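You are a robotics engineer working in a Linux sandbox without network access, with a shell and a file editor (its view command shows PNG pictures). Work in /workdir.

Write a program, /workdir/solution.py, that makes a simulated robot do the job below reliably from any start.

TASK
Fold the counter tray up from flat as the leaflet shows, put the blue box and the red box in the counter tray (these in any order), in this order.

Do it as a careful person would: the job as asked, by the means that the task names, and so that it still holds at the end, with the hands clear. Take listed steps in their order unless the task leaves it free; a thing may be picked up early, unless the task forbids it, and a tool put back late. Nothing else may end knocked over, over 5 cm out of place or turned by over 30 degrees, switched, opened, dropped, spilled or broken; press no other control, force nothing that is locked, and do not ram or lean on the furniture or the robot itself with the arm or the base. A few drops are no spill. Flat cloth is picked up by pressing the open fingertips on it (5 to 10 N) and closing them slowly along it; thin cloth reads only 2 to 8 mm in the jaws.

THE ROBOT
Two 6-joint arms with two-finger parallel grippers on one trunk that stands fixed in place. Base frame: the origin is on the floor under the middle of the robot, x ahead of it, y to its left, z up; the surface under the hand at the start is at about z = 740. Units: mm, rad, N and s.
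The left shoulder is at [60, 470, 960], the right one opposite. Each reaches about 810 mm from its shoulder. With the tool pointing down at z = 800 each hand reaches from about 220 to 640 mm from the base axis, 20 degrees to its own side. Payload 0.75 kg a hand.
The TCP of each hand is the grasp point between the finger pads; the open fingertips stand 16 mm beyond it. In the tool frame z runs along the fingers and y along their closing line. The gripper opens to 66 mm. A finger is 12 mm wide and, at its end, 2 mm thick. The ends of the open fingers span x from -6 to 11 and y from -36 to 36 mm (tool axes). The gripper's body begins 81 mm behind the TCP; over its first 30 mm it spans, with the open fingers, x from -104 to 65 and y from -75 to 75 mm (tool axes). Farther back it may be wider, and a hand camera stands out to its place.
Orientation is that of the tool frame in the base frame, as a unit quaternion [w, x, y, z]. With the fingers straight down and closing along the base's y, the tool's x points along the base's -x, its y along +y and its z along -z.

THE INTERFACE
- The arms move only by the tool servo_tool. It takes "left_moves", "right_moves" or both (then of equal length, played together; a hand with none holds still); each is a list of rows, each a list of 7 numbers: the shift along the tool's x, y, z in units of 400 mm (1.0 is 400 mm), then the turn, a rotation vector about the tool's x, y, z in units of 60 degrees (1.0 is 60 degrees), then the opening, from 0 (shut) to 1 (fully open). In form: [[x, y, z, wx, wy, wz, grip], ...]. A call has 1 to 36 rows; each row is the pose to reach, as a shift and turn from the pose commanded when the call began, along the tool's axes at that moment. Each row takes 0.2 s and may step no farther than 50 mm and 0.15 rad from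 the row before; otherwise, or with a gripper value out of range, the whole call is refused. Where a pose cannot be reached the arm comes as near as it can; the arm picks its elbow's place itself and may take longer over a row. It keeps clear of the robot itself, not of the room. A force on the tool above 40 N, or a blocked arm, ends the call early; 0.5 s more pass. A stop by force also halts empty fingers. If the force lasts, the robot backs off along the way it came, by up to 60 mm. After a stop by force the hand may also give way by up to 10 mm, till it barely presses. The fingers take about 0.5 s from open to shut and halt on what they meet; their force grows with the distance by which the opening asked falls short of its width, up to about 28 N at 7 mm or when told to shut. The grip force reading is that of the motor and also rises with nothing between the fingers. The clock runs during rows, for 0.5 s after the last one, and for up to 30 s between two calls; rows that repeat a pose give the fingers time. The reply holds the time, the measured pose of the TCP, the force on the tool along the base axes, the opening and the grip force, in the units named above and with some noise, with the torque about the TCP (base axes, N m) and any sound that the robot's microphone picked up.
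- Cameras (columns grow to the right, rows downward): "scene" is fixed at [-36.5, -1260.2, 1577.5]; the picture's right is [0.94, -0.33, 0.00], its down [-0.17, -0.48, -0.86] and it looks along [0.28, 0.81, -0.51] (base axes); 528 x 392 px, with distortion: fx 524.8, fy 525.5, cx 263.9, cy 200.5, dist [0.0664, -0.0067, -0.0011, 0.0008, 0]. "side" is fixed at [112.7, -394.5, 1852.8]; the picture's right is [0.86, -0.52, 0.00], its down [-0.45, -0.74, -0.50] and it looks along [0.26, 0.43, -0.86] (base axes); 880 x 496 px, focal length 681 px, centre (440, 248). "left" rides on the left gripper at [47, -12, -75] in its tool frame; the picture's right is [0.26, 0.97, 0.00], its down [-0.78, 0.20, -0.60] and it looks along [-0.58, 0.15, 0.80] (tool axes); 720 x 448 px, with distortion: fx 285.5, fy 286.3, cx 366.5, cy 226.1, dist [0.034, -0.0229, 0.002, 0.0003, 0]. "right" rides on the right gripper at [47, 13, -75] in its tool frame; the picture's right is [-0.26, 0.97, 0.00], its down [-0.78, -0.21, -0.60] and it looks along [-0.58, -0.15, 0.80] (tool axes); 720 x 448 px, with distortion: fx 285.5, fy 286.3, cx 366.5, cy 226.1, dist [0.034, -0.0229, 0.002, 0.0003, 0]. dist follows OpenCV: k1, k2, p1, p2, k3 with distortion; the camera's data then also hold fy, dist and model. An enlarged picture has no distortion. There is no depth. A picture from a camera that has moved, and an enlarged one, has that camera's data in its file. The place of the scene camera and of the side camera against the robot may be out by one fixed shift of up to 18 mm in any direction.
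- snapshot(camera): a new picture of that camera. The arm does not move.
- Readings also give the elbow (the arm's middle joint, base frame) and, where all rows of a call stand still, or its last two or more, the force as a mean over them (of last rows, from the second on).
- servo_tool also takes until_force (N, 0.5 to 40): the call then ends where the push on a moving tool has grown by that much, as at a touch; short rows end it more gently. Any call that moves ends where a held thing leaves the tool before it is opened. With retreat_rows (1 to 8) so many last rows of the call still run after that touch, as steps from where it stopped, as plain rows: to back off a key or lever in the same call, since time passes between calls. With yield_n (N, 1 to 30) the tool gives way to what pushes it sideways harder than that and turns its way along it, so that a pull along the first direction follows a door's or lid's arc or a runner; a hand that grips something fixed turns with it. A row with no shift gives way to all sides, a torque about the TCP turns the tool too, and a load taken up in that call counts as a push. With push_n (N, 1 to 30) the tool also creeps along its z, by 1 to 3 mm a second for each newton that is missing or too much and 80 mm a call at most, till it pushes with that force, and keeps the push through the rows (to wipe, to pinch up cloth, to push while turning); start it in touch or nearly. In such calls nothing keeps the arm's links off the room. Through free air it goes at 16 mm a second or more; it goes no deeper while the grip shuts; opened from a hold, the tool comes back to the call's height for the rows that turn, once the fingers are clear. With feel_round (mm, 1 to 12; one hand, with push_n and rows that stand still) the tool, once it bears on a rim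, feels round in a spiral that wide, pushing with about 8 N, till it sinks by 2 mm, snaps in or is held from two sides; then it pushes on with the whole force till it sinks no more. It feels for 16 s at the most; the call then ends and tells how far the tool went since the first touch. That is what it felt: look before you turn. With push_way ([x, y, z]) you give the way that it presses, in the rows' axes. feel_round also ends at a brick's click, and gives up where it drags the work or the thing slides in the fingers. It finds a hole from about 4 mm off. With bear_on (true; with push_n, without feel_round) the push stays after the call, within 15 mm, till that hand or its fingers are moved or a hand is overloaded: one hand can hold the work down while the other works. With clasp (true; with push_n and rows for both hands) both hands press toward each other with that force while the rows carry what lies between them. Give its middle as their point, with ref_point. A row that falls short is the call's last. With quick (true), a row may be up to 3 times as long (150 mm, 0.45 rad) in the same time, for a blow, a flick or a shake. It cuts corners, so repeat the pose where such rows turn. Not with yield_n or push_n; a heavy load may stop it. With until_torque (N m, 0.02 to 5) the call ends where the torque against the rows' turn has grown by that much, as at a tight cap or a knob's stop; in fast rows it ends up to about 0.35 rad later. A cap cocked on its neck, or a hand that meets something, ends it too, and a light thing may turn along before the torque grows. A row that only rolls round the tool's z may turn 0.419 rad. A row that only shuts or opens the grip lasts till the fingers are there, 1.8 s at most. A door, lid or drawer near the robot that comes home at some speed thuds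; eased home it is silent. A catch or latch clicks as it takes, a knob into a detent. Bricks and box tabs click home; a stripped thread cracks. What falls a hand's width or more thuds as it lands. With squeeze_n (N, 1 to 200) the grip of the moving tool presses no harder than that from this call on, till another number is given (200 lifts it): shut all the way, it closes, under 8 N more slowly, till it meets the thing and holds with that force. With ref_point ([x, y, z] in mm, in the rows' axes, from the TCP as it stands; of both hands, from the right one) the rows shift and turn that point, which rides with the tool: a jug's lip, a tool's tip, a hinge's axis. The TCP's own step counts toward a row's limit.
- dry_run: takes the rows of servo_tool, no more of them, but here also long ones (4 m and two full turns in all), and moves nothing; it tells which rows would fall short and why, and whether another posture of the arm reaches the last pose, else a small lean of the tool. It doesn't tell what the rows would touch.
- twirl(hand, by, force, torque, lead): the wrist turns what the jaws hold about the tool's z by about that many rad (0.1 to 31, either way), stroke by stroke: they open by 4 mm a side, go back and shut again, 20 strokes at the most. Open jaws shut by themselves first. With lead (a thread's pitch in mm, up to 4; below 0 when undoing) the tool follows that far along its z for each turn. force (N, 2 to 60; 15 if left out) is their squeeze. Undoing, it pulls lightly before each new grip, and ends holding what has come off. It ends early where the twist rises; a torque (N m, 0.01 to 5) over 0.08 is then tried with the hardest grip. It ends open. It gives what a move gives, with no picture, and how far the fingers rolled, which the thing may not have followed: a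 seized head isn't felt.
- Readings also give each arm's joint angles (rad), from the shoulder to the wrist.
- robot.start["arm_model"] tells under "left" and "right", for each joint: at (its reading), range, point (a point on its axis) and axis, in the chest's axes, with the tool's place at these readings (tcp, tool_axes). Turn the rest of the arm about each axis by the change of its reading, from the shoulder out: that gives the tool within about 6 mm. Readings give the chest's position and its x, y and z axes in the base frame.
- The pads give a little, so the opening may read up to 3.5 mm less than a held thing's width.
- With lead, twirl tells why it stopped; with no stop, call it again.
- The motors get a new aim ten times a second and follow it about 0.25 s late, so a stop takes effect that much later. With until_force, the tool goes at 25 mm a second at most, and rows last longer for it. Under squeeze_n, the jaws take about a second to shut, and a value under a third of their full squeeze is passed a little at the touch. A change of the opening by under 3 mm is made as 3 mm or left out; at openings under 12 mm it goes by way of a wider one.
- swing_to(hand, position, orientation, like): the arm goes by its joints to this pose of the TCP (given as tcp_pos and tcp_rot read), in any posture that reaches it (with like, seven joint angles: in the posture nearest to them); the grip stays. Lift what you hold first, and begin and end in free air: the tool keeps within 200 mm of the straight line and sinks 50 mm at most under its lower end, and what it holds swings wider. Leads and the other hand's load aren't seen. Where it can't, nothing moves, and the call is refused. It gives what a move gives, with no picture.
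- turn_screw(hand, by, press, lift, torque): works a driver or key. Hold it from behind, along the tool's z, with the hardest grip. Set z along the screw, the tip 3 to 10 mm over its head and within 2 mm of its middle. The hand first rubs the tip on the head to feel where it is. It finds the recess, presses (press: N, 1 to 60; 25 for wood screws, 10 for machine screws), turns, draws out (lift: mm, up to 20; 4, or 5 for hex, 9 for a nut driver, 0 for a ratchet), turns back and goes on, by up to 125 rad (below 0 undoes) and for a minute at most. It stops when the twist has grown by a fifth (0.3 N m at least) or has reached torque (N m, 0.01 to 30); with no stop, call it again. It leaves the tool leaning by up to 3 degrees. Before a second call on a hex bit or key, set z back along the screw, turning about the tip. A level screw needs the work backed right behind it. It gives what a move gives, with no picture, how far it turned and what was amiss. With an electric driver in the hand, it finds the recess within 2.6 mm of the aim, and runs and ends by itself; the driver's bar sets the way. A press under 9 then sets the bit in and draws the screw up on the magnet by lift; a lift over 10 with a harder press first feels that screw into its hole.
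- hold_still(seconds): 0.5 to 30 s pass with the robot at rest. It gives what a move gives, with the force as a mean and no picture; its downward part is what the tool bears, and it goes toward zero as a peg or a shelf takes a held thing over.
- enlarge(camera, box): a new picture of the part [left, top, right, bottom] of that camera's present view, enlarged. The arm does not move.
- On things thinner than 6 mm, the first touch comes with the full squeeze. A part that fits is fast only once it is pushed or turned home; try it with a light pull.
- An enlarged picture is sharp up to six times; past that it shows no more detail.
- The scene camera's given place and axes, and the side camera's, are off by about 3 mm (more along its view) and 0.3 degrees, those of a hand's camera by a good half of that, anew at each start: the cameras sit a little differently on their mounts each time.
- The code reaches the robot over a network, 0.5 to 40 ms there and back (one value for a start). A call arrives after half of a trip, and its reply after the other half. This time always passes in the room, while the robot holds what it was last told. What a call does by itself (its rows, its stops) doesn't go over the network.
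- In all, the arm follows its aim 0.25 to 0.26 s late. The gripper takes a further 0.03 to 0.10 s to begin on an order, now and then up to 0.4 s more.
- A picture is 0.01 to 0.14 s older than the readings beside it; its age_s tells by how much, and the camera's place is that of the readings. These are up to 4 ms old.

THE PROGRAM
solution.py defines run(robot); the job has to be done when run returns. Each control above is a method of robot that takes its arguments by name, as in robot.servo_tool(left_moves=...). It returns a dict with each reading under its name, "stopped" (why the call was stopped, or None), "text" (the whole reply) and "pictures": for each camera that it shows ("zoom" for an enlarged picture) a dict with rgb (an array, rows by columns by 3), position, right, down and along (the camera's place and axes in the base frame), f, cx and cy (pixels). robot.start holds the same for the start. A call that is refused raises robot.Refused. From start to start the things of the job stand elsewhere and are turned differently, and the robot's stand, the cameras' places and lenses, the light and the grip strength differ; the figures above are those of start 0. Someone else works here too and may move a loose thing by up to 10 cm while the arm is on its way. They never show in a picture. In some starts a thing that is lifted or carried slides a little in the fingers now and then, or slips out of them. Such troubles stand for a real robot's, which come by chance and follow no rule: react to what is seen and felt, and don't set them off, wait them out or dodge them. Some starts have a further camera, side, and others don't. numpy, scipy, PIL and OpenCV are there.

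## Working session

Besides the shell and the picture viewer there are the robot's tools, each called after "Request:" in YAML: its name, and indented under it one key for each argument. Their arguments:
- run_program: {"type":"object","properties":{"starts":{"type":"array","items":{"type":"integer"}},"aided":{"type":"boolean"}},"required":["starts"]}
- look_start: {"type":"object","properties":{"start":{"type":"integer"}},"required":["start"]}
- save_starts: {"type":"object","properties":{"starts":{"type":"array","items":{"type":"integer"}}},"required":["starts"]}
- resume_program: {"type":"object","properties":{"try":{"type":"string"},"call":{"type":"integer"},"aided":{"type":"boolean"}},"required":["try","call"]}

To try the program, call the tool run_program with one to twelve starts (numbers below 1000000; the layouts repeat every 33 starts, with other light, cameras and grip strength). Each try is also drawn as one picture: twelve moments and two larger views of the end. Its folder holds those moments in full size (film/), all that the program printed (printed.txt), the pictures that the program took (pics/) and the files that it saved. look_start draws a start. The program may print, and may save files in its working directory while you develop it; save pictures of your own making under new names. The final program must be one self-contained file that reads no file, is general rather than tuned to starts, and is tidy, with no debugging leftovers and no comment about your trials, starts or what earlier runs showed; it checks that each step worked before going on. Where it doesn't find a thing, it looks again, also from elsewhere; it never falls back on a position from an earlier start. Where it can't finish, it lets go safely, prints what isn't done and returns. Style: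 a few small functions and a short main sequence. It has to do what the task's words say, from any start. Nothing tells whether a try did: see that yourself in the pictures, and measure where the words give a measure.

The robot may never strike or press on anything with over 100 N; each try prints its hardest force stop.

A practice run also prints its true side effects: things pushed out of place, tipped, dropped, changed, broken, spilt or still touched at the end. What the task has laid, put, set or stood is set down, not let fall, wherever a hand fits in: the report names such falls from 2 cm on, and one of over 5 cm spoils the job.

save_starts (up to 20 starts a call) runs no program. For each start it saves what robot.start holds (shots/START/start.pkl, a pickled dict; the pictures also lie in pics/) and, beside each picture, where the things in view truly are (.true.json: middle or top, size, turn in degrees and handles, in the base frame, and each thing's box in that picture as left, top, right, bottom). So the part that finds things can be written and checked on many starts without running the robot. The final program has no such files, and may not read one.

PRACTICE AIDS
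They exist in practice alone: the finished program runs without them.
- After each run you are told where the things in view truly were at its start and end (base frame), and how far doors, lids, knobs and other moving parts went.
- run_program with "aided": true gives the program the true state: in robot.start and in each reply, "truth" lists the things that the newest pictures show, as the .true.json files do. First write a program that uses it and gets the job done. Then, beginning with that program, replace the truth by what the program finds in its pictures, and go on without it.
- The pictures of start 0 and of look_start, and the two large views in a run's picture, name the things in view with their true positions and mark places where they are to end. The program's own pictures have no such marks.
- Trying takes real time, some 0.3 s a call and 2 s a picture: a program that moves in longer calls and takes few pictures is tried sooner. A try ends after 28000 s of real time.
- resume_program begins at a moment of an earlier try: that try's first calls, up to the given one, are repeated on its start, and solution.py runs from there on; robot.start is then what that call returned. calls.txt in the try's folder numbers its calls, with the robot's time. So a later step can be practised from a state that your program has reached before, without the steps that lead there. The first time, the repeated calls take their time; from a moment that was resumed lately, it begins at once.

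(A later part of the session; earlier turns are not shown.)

Request:
run_program:
  starts: [21,23,24,25,26,27]
  aided: true

```text
start 21: the program ran to its end; ended at 582 s after 286 calls; force stops 0; side effects: none; picture: runs/055_start21/film.png
truly, at the start (base frame, mm): counter tray middle [482.0, 87.0, 741.0], turned 72.0 degrees; blue box middle [341.0, 361.0, 761.0], turned 49.0 degrees; counter tray inside top [478.0, 88.0, 743.0], turned 72.0 degrees; red box middle [344.0, -196.0, 761.0], turned 30.0 degrees; counter tray right back ear middle [430.0, 225.0, 741.0], turned to 0.0 degrees (shut 90.0, open 0.0); counter tray back wall middle [393.0, 116.0, 741.0], turned to 0.0 degrees (shut 90.0, open 0.0); counter tray right outer wall middle [519.0, 201.0, 741.0], turned to 0.0 degrees (shut 90.0, open 0.0); counter tray right wall top middle [529.0, 232.0, 741.0], turned to 0.0 degrees (shut 90.0, open 0.0); counter tray right inner wall middle [539.0, 262.0, 741.0], turned to 0.0 degrees (shut 90.0, open 0.0); counter tray left back ear middle [358.0, 5.0, 741.0], turned to 0.0 degrees (shut 90.0, open 0.0); counter tray left inner wall middle [424.0, -88.0, 741.0], turned to 0.0 degrees (shut 90.0, open 0.0); counter tray left wall top middle [434.0, -58.0, 741.0], turned to 0.0 degrees (shut 90.0, open 0.0); counter tray left outer wall middle [444.0, -27.0, 741.0], turned to 0.0 degrees (shut 90.0, open 0.0); counter tray right front ear middle [605.0, 168.0, 741.0], turned to 0.0 degrees (shut 90.0, open 0.0); counter tray front wall middle [570.0, 58.0, 741.0], turned to 0.0 degrees (shut 90.0, open 0.0); counter tray left front ear middle [533.0, -52.0, 741.0], turned to 0.0 degrees (shut 90.0, open 0.0)
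truly, at the end (base frame, mm): counter tray middle [397.0, 20.0, 741.0], turned 89.0 degrees; blue box middle [398.0, 57.0, 764.0], turned -2.0 degrees; counter tray inside top [393.0, 20.0, 743.0], turned 89.0 degrees; red box middle [397.0, -17.0, 764.0], turned -1.0 degrees; counter tray left wall top middle [394.0, -68.0, 799.0], turned to 91.1 degrees (shut 90.0, open 0.0); counter tray right wall top middle [399.0, 108.0, 799.0], turned to 90.4 degrees (shut 90.0, open 0.0); counter tray left outer wall middle [394.0, -71.0, 771.0], turned to 89.5 degrees (shut 90.0, open 0.0); counter tray right outer wall middle [399.0, 111.0, 771.0], turned to 89.5 degrees (shut 90.0, open 0.0); counter tray left inner wall middle [394.0, -64.0, 771.0], turned to 88.2 degrees (shut 90.0, open 0.0); counter tray right inner wall middle [399.0, 104.0, 771.0], turned to 88.9 degrees (shut 90.0, open 0.0); counter tray left front ear middle [429.0, -69.0, 769.0], turned to 89.6 degrees (shut 90.0, open 0.0); counter tray left back ear middle [359.0, -67.0, 769.0], turned to 89.6 degrees (shut 90.0, open 0.0); counter tray right back ear middle [363.0, 108.0, 769.0], turned to 89.6 degrees (shut 90.0, open 0.0); counter tray right front ear middle [434.0, 107.0, 769.0], turned to 89.6 degrees (shut 90.0, open 0.0); counter tray front wall middle [460.0, 18.0, 771.0], turned to 90.7 degrees (shut 90.0, open 0.0); counter tray back wall middle [333.0, 22.0, 771.0], turned to 90.4 degrees (shut 90.0, open 0.0)
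truly, parts that move: counter tray right back ear turns from 90 (shut) to 0 (open) degrees: 0 at the start, -30.2 to 172 on the way, 89.6 at the end; counter tray back wall turns from 90 (shut) to 0 (open) degrees: 0 at the start, 0 to 147.4 on the way, 90.4 at the end; counter tray right outer wall turns from 90 (shut) to 0 (open) degrees: 0 at the start, 0 to 90.5 on the way, 89.5 at the end; counter tray right wall top turns from 90 (shut) to 0 (open) degrees: 0 at the start, 0 to 97.8 on the way, 90.4 at the end; counter tray right inner wall turns from 90 (shut) to 0 (open) degrees: 0 at the start, 0 to 107.4 on the way, 88.9 at the end; counter tray left back ear turns from 90 (shut) to 0 (open) degrees: 0 at the start, -30.2 to 172 on the way, 89.6 at the end; counter tray left inner wall turns from 90 (shut) to 0 (open) degrees: 0 at the start, 0 to 99.2 on the way, 88.2 at the end; counter tray left wall top turns from 90 (shut) to 0 (open) degrees: 0 at the start, 0 to 99.5 on the way, 91.1 at the end
DONE N90 F91 L[90,90|90,90,89] R[90,90|90,91,88] @0,2,1 -1 t0

start 23: the program ran to its end; ended at 645 s after 313 calls; force stops 0; side effects: none; picture: runs/055_start23/film.png
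truly, at the start (base frame, mm): counter tray middle [436.0, 80.0, 741.0], turned -112.0 degrees; blue box middle [372.0, 388.0, 761.0], turned -127.0 degrees; counter tray inside top [439.0, 78.0, 743.0], turned -112.0 degrees; red box middle [326.0, -189.0, 761.0], turned -124.0 degrees; counter tray right wall top middle [380.0, -62.0, 741.0], turned to 0.0 degrees (shut 90.0, open 0.0); counter tray right inner wall middle [368.0, -92.0, 741.0], turned to 0.0 degrees (shut 90.0, open 0.0); counter tray right outer wall middle [392.0, -32.0, 741.0], turned to 0.0 degrees (shut 90.0, open 0.0); counter tray right front ear middle [308.0, 5.0, 741.0], turned to 0.0 degrees (shut 90.0, open 0.0); counter tray left front ear middle [393.0, 221.0, 741.0], turned to 0.0 degrees (shut 90.0, open 0.0); counter tray right back ear middle [478.0, -62.0, 741.0], turned to 0.0 degrees (shut 90.0, open 0.0); counter tray front wall middle [349.0, 114.0, 741.0], turned to 0.0 degrees (shut 90.0, open 0.0); counter tray left outer wall middle [480.0, 191.0, 741.0], turned to 0.0 degrees (shut 90.0, open 0.0); counter tray left wall top middle [492.0, 221.0, 741.0], turned to 0.0 degrees (shut 90.0, open 0.0); counter tray left inner wall middle [503.0, 251.0, 741.0], turned to 0.0 degrees (shut 90.0, open 0.0); counter tray back wall middle [522.0, 45.0, 741.0], turned to -0.0 degrees (shut 90.0, open 0.0); counter tray left back ear middle [564.0, 154.0, 741.0], turned to 0.0 degrees (shut 90.0, open 0.0)
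truly, at the end (base frame, mm): counter tray middle [386.0, 13.0, 741.0], turned -89.0 degrees; blue box middle [384.0, 50.0, 764.0], turned -179.0 degrees; counter tray inside top [390.0, 13.0, 743.0], turned -89.0 degrees; red box middle [387.0, -23.0, 764.0], turned -179.0 degrees; counter tray left wall top middle [385.0, 101.0, 799.0], turned to 90.2 degrees (shut 90.0, open 0.0); counter tray right wall top middle [387.0, -74.0, 799.0], turned to 91.4 degrees (shut 90.0, open 0.0); counter tray left outer wall middle [385.0, 104.0, 771.0], turned to 89.5 degrees (shut 90.0, open 0.0); counter tray right outer wall middle [387.0, -78.0, 771.0], turned to 89.5 degrees (shut 90.0, open 0.0); counter tray left inner wall middle [385.0, 97.0, 771.0], turned to 89.1 degrees (shut 90.0, open 0.0); counter tray right inner wall middle [387.0, -70.0, 771.0], turned to 87.9 degrees (shut 90.0, open 0.0); counter tray left back ear middle [420.0, 102.0, 769.0], turned to 89.6 degrees (shut 90.0, open 0.0); counter tray left front ear middle [350.0, 101.0, 769.0], turned to 89.6 degrees (shut 90.0, open 0.0); counter tray right front ear middle [352.0, -75.0, 769.0], turned to 89.6 degrees (shut 90.0, open 0.0); counter tray right back ear middle [422.0, -74.0, 769.0], turned to 89.6 degrees (shut 90.0, open 0.0); counter tray back wall middle [450.0, 14.0, 771.0], turned to 90.7 degrees (shut 90.0, open 0.0); counter tray front wall middle [322.0, 13.0, 771.0], turned to 90.2 degrees (shut 90.0, open 0.0)
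truly, parts that move: counter tray right wall top turns from 90 (shut) to 0 (open) degrees: 0 at the start, 0 to 99.5 on the way, 91.4 at the end; counter tray right inner wall turns from 90 (shut) to 0 (open) degrees: 0 at the start, 0 to 109.7 on the way, 87.9 at the end; counter tray right outer wall turns from 90 (shut) to 0 (open) degrees: 0 at the start, -0.1 to 90.5 on the way, 89.5 at the end; counter tray right front ear turns from 90 (shut) to 0 (open) degrees: 0 at the start, -27.9 to 172 on the way, 89.6 at the end; counter tray left front ear turns from 90 (shut) to 0 (open) degrees: 0 at the start, -27.9 to 172 on the way, 89.6 at the end; counter tray right back ear turns from 90 (shut) to 0 (open) degrees: 0 at the start, -12.9 to 172 on the way, 89.6 at the end; counter tray front wall turns from 90 (shut) to 0 (open) degrees: 0 at the start, 0 to 146.6 on the way, 90.2 at the end; counter tray left outer wall turns from 90 (shut) to 0 (open) degrees: 0 at the start, 0 to 90.5 on the way, 89.5 at the end
DONE N90 F91 L[90,90|90,90,89] R[90,90|90,91,88] @-1,1,1 1 t0

start 24: the program ran to its end; ended at 597 s after 287 calls; force stops 0; side effects: none; picture: runs/055_start24/film.png
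truly, at the start (base frame, mm): counter tray middle [381.0, 103.0, 741.0], turned -108.0 degrees; blue box middle [322.0, 428.0, 761.0], turned 93.0 degrees; counter tray inside top [385.0, 102.0, 743.0], turned -108.0 degrees; red box middle [443.0, -190.0, 761.0], turned -158.0 degrees; counter tray right wall top middle [333.0, -41.0, 741.0], turned to 0.0 degrees (shut 90.0, open 0.0); counter tray right outer wall middle [343.0, -11.0, 741.0], turned to 0.0 degrees (shut 90.0, open 0.0); counter tray right inner wall middle [323.0, -71.0, 741.0], turned to 0.0 degrees (shut 90.0, open 0.0); counter tray right back ear middle [432.0, -36.0, 741.0], turned to 0.0 degrees (shut 90.0, open 0.0); counter tray right front ear middle [258.0, 22.0, 741.0], turned to 0.0 degrees (shut 90.0, open 0.0); counter tray back wall middle [470.0, 74.0, 741.0], turned to 0.0 degrees (shut 90.0, open 0.0); counter tray front wall middle [293.0, 133.0, 741.0], turned to 0.0 degrees (shut 90.0, open 0.0); counter tray left inner wall middle [439.0, 278.0, 741.0], turned to 0.0 degrees (shut 90.0, open 0.0); counter tray left wall top middle [429.0, 248.0, 741.0], turned to 0.0 degrees (shut 90.0, open 0.0); counter tray left outer wall middle [419.0, 217.0, 741.0], turned to 0.0 degrees (shut 90.0, open 0.0); counter tray left front ear middle [331.0, 242.0, 741.0], turned to 0.0 degrees (shut 90.0, open 0.0); counter tray left back ear middle [505.0, 184.0, 741.0], turned to 0.0 degrees (shut 90.0, open 0.0)
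truly, at the end (base frame, mm): counter tray middle [384.0, 11.0, 741.0], turned -92.0 degrees; blue box middle [384.0, 47.0, 764.0], turned 178.0 degrees; counter tray inside top [388.0, 10.0, 743.0], turned -92.0 degrees; red box middle [384.0, -25.0, 764.0], turned 177.0 degrees; counter tray left wall top middle [387.0, 98.0, 799.0], turned to 89.9 degrees (shut 90.0, open 0.0); counter tray right wall top middle [381.0, -77.0, 799.0], turned to 90.5 degrees (shut 90.0, open 0.0); counter tray left outer wall middle [387.0, 102.0, 771.0], turned to 89.5 degrees (shut 90.0, open 0.0); counter tray right outer wall middle [381.0, -80.0, 771.0], turned to 89.5 degrees (shut 90.0, open 0.0); counter tray left inner wall middle [387.0, 94.0, 771.0], turned to 89.4 degrees (shut 90.0, open 0.0); counter tray right inner wall middle [381.0, -73.0, 771.0], turned to 88.8 degrees (shut 90.0, open 0.0); counter tray left front ear middle [352.0, 99.0, 769.0], turned to 89.6 degrees (shut 90.0, open 0.0); counter tray right back ear middle [416.0, -78.0, 769.0], turned to 89.6 degrees (shut 90.0, open 0.0); counter tray left back ear middle [422.0, 97.0, 769.0], turned to 89.6 degrees (shut 90.0, open 0.0); counter tray right front ear middle [346.0, -76.0, 769.0], turned to 89.6 degrees (shut 90.0, open 0.0); counter tray front wall middle [320.0, 13.0, 771.0], turned to 90.2 degrees (shut 90.0, open 0.0); counter tray back wall middle [448.0, 8.0, 771.0], turned to 90.7 degrees (shut 90.0, open 0.0)
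truly, parts that move: counter tray right wall top turns from 90 (shut) to 0 (open) degrees: 0 at the start, 0 to 98.1 on the way, 90.5 at the end; counter tray right outer wall turns from 90 (shut) to 0 (open) degrees: 0 at the start, 0 to 90.4 on the way, 89.5 at the end; counter tray right inner wall turns from 90 (shut) to 0 (open) degrees: 0 at the start, 0 to 110.1 on the way, 88.8 at the end; counter tray right back ear turns from 90 (shut) to 0 (open) degrees: 0 at the start, -18.8 to 172 on the way, 89.6 at the end; counter tray right front ear turns from 90 (shut) to 0 (open) degrees: 0 at the start, -23.8 to 172 on the way, 89.6 at the end; counter tray back wall turns from 90 (shut) to 0 (open) degrees: 0 at the start, 0 to 142.9 on the way, 90.7 at the end; counter tray front wall turns from 90 (shut) to 0 (open) degrees: 0 at the start, 0 to 144.8 on the way, 90.2 at the end; counter tray left inner wall turns from 90 (shut) to 0 (open) degrees: 0 at the start, 0 to 109.5 on the way, 89.4 at the end
DONE N90 F91 L[90,90|90,90,89] R[90,90|90,90,89] @-2,-2,1 -2 t0

start 25: the program ran to its end; ended at 585 s after 273 calls; force stops 0; side effects: none; picture: runs/055_start25/film.png
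truly, at the start (base frame, mm): counter tray middle [387.0, 105.0, 741.0], turned 49.0 degrees; blue box middle [412.0, 459.0, 761.0], turned 32.0 degrees; counter tray inside top [384.0, 108.0, 743.0], turned 49.0 degrees; red box middle [521.0, -196.0, 761.0], turned -141.0 degrees; counter tray left front ear middle [380.0, -42.0, 741.0], turned to 0.0 degrees (shut 90.0, open 0.0); counter tray left wall top middle [287.0, -9.0, 741.0], turned to 0.0 degrees (shut 90.0, open 0.0); counter tray left outer wall middle [308.0, 15.0, 741.0], turned to 0.0 degrees (shut 90.0, open 0.0); counter tray left inner wall middle [266.0, -33.0, 741.0], turned to 0.0 degrees (shut 90.0, open 0.0); counter tray front wall middle [457.0, 44.0, 741.0], turned to 0.0 degrees (shut 90.0, open 0.0); counter tray right back ear middle [395.0, 253.0, 741.0], turned to 0.0 degrees (shut 90.0, open 0.0); counter tray right inner wall middle [509.0, 244.0, 741.0], turned to 0.0 degrees (shut 90.0, open 0.0); counter tray left back ear middle [242.0, 79.0, 741.0], turned to 0.0 degrees (shut 90.0, open 0.0); counter tray right wall top middle [488.0, 220.0, 741.0], turned to 0.0 degrees (shut 90.0, open 0.0); counter tray right outer wall middle [467.0, 195.0, 741.0], turned to 0.0 degrees (shut 90.0, open 0.0); counter tray back wall middle [317.0, 167.0, 741.0], turned to 0.0 degrees (shut 90.0, open 0.0); counter tray right front ear middle [533.0, 132.0, 741.0], turned to 0.0 degrees (shut 90.0, open 0.0)
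truly, at the end (base frame, mm): counter tray middle [398.0, 12.0, 741.0], turned 87.0 degrees; blue box middle [399.0, 48.0, 764.0], turned -3.0 degrees; counter tray inside top [394.0, 12.0, 743.0], turned 87.0 degrees; red box middle [396.0, -24.0, 764.0], turned 177.0 degrees; counter tray right wall top middle [402.0, 100.0, 799.0], turned to 91.5 degrees (shut 90.0, open 0.0); counter tray left wall top middle [394.0, -76.0, 799.0], turned to 91.1 degrees (shut 90.0, open 0.0); counter tray right outer wall middle [402.0, 103.0, 771.0], turned to 89.5 degrees (shut 90.0, open 0.0); counter tray left outer wall middle [394.0, -79.0, 771.0], turned to 89.5 degrees (shut 90.0, open 0.0); counter tray right inner wall middle [402.0, 96.0, 771.0], turned to 87.8 degrees (shut 90.0, open 0.0); counter tray left inner wall middle [394.0, -72.0, 771.0], turned to 88.2 degrees (shut 90.0, open 0.0); counter tray right back ear middle [367.0, 101.0, 769.0], turned to 89.6 degrees (shut 90.0, open 0.0); counter tray left front ear middle [429.0, -77.0, 769.0], turned to 89.6 degrees (shut 90.0, open 0.0); counter tray left back ear middle [359.0, -74.0, 769.0], turned to 89.6 degrees (shut 90.0, open 0.0); counter tray right front ear middle [437.0, 98.0, 769.0], turned to 89.6 degrees (shut 90.0, open 0.0); counter tray back wall middle [334.0, 15.0, 771.0], turned to 89.9 degrees (shut 90.0, open 0.0); counter tray front wall middle [462.0, 9.0, 771.0], turned to 90.7 degrees (shut 90.0, open 0.0)
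truly, parts that move: counter tray left front ear turns from 90 (shut) to 0 (open) degrees: 0 at the start, -12.1 to 172 on the way, 89.6 at the end; counter tray left wall top turns from 90 (shut) to 0 (open) degrees: 0 at the start, 0 to 98.3 on the way, 91.1 at the end; counter tray left outer wall turns from 90 (shut) to 0 (open) degrees: 0 at the start, 0 to 90.4 on the way, 89.5 at the end; counter tray left inner wall turns from 90 (shut) to 0 (open) degrees: 0 at the start, 0 to 109.9 on the way, 88.2 at the end; counter tray front wall turns from 90 (shut) to 0 (open) degrees: 0 at the start, 0 to 140.5 on the way, 90.7 at the end; counter tray right back ear turns from 90 (shut) to 0 (open) degrees: 0 at the start, -27.9 to 172 on the way, 89.6 at the end; counter tray right inner wall turns from 90 (shut) to 0 (open) degrees: 0 at the start, 0 to 109.2 on the way, 87.8 at the end; counter tray left back ear turns from 90 (shut) to 0 (open) degrees: 0 at the start, -27.9 to 172 on the way, 89.6 at the end
DONE N90 F91 L[90,90|90,92,88] R[90,90|90,91,88] @3,-3,1 -3 t0

start 26: the program ran to its end; ended at 644 s after 333 calls; force stops 0; side effects: none; picture: runs/055_start26/film.png
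truly, at the start (base frame, mm): counter tray middle [444.0, 53.0, 741.0], turned 64.0 degrees; blue box middle [419.0, 303.0, 761.0], turned -178.0 degrees; counter tray inside top [440.0, 54.0, 743.0], turned 64.0 degrees; red box middle [320.0, -213.0, 761.0], turned -172.0 degrees; counter tray left inner wall middle [364.0, -113.0, 741.0], turned to 0.0 degrees (shut 90.0, open 0.0); counter tray left wall top middle [378.0, -85.0, 741.0], turned to 0.0 degrees (shut 90.0, open 0.0); counter tray left outer wall middle [392.0, -55.0, 741.0], turned to 0.0 degrees (shut 90.0, open 0.0); counter tray right back ear middle [412.0, 197.0, 741.0], turned to 0.0 degrees (shut 90.0, open 0.0); counter tray left back ear middle [311.0, -12.0, 741.0], turned to 0.0 degrees (shut 90.0, open 0.0); counter tray back wall middle [360.0, 93.0, 741.0], turned to 0.0 degrees (shut 90.0, open 0.0); counter tray left front ear middle [476.0, -92.0, 741.0], turned to 0.0 degrees (shut 90.0, open 0.0); counter tray right outer wall middle [496.0, 161.0, 741.0], turned to 0.0 degrees (shut 90.0, open 0.0); counter tray right wall top middle [510.0, 190.0, 741.0], turned to 0.0 degrees (shut 90.0, open 0.0); counter tray right inner wall middle [524.0, 219.0, 741.0], turned to 0.0 degrees (shut 90.0, open 0.0); counter tray front wall middle [528.0, 12.0, 741.0], turned to 0.0 degrees (shut 90.0, open 0.0); counter tray right front ear middle [577.0, 117.0, 741.0], turned to 0.0 degrees (shut 90.0, open 0.0)
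truly, at the end (base frame, mm): counter tray middle [383.0, 11.0, 741.0], turned 90.0 degrees; blue box middle [385.0, 45.0, 764.0], turned 180.0 degrees; counter tray inside top [379.0, 11.0, 743.0], turned 90.0 degrees; red box middle [382.0, -24.0, 764.0], turned 179.0 degrees; counter tray right wall top middle [384.0, 98.0, 799.0], turned to 91.0 degrees (shut 90.0, open 0.0); counter tray left wall top middle [383.0, -77.0, 799.0], turned to 91.2 degrees (shut 90.0, open 0.0); counter tray right outer wall middle [384.0, 102.0, 771.0], turned to 89.5 degrees (shut 90.0, open 0.0); counter tray left outer wall middle [383.0, -80.0, 771.0], turned to 89.5 degrees (shut 90.0, open 0.0); counter tray right inner wall middle [384.0, 95.0, 771.0], turned to 88.3 degrees (shut 90.0, open 0.0); counter tray left inner wall middle [383.0, -73.0, 771.0], turned to 88.1 degrees (shut 90.0, open 0.0); counter tray right back ear middle [349.0, 98.0, 769.0], turned to 89.6 degrees (shut 90.0, open 0.0); counter tray right front ear middle [419.0, 98.0, 769.0], turned to 89.6 degrees (shut 90.0, open 0.0); counter tray left front ear middle [418.0, -77.0, 769.0], turned to 89.6 degrees (shut 90.0, open 0.0); counter tray left back ear middle [348.0, -77.0, 769.0], turned to 89.6 degrees (shut 90.0, open 0.0); counter tray back wall middle [319.0, 11.0, 771.0], turned to 90.2 degrees (shut 90.0, open 0.0); counter tray front wall middle [447.0, 10.0, 771.0], turned to 90.7 degrees (shut 90.0, open 0.0)
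truly, parts that move: counter tray left inner wall turns from 90 (shut) to 0 (open) degrees: 0 at the start, 0 to 109.2 on the way, 88.1 at the end; counter tray left wall top turns from 90 (shut) to 0 (open) degrees: 0 at the start, 0 to 99.7 on the way, 91.2 at the end; counter tray left outer wall turns from 90 (shut) to 0 (open) degrees: 0 at the start, 0 to 90.5 on the way, 89.5 at the end; counter tray right back ear turns from 90 (shut) to 0 (open) degrees: 0 at the start, -28.6 to 172 on the way, 89.6 at the end; counter tray left back ear turns from 90 (shut) to 0 (open) degrees: 0 at the start, -28.6 to 172 on the way, 89.6 at the end; counter tray back wall turns from 90 (shut) to 0 (open) degrees: 0 at the start, 0 to 147 on the way, 90.2 at the end; counter tray left front ear turns from 90 (shut) to 0 (open) degrees: 0 at the start, -22.7 to 172 on the way, 89.6 at the end; counter tray right outer wall turns from 90 (shut) to 0 (open) degrees: 0 at the start, 0 to 90.5 on the way, 89.5 at the end
!! #39 make_room the red box has slipped out of the fingers | N0 F0 L[0,0|0,0,0] R[0,0|0,0,0] @3,-2,1 -26 t0
DONE N90 F91 L[90,90|90,91,88] R[90,90|90,91,88] @2,-3,1 0 t0

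start 27: the program ran to its end; ended at 602 s after 283 calls; force stops 0; side effects: none; picture: runs/055_start27/film.png
truly, at the start (base frame, mm): counter tray middle [349.0, 169.0, 741.0], turned -85.0 degrees; blue box middle [537.0, 489.0, 761.0], turned -95.0 degrees; counter tray inside top [353.0, 169.0, 743.0], turned -85.0 degrees; red box middle [437.0, -156.0, 761.0], turned -99.0 degrees; counter tray right front ear middle [267.0, 46.0, 741.0], turned to 0.0 degrees (shut 90.0, open 0.0); counter tray right inner wall middle [364.0, -15.0, 741.0], turned to 0.0 degrees (shut 90.0, open 0.0); counter tray right wall top middle [362.0, 17.0, 741.0], turned to 0.0 degrees (shut 90.0, open 0.0); counter tray right outer wall middle [359.0, 49.0, 741.0], turned to 0.0 degrees (shut 90.0, open 0.0); counter tray left inner wall middle [334.0, 353.0, 741.0], turned to 0.0 degrees (shut 90.0, open 0.0); counter tray left wall top middle [337.0, 321.0, 741.0], turned to 0.0 degrees (shut 90.0, open 0.0); counter tray left back ear middle [431.0, 292.0, 741.0], turned to 0.0 degrees (shut 90.0, open 0.0); counter tray right back ear middle [450.0, 61.0, 741.0], turned to 0.0 degrees (shut 90.0, open 0.0); counter tray front wall middle [256.0, 161.0, 741.0], turned to 0.0 degrees (shut 90.0, open 0.0); counter tray left outer wall middle [340.0, 289.0, 741.0], turned to 0.0 degrees (shut 90.0, open 0.0); counter tray left front ear middle [248.0, 277.0, 741.0], turned to 0.0 degrees (shut 90.0, open 0.0); counter tray back wall middle [442.0, 177.0, 741.0], turned to -0.0 degrees (shut 90.0, open 0.0)
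truly, at the end (base frame, mm): counter tray middle [383.0, 25.0, 741.0], turned -91.0 degrees; blue box middle [384.0, 63.0, 764.0], turned -1.0 degrees; red box middle [385.0, -11.0, 764.0], turned 178.0 degrees; counter tray left wall top middle [385.0, 113.0, 799.0], turned to 91.2 degrees (shut 90.0, open 0.0); counter tray right wall top middle [382.0, -63.0, 799.0], turned to 91.1 degrees (shut 90.0, open 0.0); counter tray left outer wall middle [385.0, 116.0, 771.0], turned to 89.5 degrees (shut 90.0, open 0.0); counter tray right outer wall middle [382.0, -66.0, 771.0], turned to 89.5 degrees (shut 90.0, open 0.0); counter tray left inner wall middle [385.0, 109.0, 771.0], turned to 88.1 degrees (shut 90.0, open 0.0); counter tray right inner wall middle [382.0, -59.0, 771.0], turned to 88.2 degrees (shut 90.0, open 0.0); counter tray right back ear middle [417.0, -63.0, 769.0], turned to 89.6 degrees (shut 90.0, open 0.0); counter tray left front ear middle [349.0, 113.0, 769.0], turned to 89.6 degrees (shut 90.0, open 0.0); counter tray left back ear middle [420.0, 112.0, 769.0], turned to 89.6 degrees (shut 90.0, open 0.0); counter tray right front ear middle [346.0, -62.0, 769.0], turned to 89.6 degrees (shut 90.0, open 0.0); counter tray front wall middle [319.0, 26.0, 771.0], turned to 90.1 degrees (shut 90.0, open 0.0); counter tray back wall middle [447.0, 24.0, 771.0], turned to 90.1 degrees (shut 90.0, open 0.0); long slit sleeve middle [357.0, -410.0, 786.0], turned -115.0 degrees
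truly, parts that move: counter tray right front ear turns from 90 (shut) to 0 (open) degrees: 0 at the start, -38.1 to 172 on the way, 89.6 at the end; counter tray right inner wall turns from 90 (shut) to 0 (open) degrees: 0 at the start, 0 to 109.6 on the way, 88.2 at the end; counter tray right wall top turns from 90 (shut) to 0 (open) degrees: 0 at the start, 0 to 99.5 on the way, 91.1 at the end; counter tray right outer wall turns from 90 (shut) to 0 (open) degrees: 0 at the start, 0 to 90.4 on the way, 89.5 at the end; counter tray left inner wall turns from 90 (shut) to 0 (open) degrees: 0 at the start, 0 to 109 on the way, 88.1 at the end; counter tray left wall top turns from 90 (shut) to 0 (open) degrees: 0 at the start, 0 to 99.3 on the way, 91.2 at the end; counter tray left back ear turns from 90 (shut) to 0 (open) degrees: 0 at the start, -23.6 to 172 on the way, 89.6 at the end; counter tray right back ear turns from 90 (shut) to 0 (open) degrees: 0 at the start, -23.6 to 172 on the way, 89.6 at the end
DONE N90 F90 L[90,90|90,91,88] R[90,90|90,91,88] @-5,-1,1 -1 t0
```

```bash
cd /workdir && wc -l src/*.py && cat mk.sh final.sh
```

```text
  352 src/a_arm.py
  221 src/b_see.py
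  512 src/c_fold.py
   82 src/dbg.py
 1167 total
#!/bin/bash
# mk.sh experiment.py START : build solution.py for an experiment and dry-check it
cat src/a_arm.py src/b_see.py src/[c-w]_*.py src/dbg.py $1 > solution.py 2>/dev/null; python3 -m py_compile solution.py
#!/bin/bash
cat src/a_arm.py src/b_see.py src/c_fold.py | grep -v '# DBG$' > solution.py; python3 -m py_compile solution.py; wc solution.py
```

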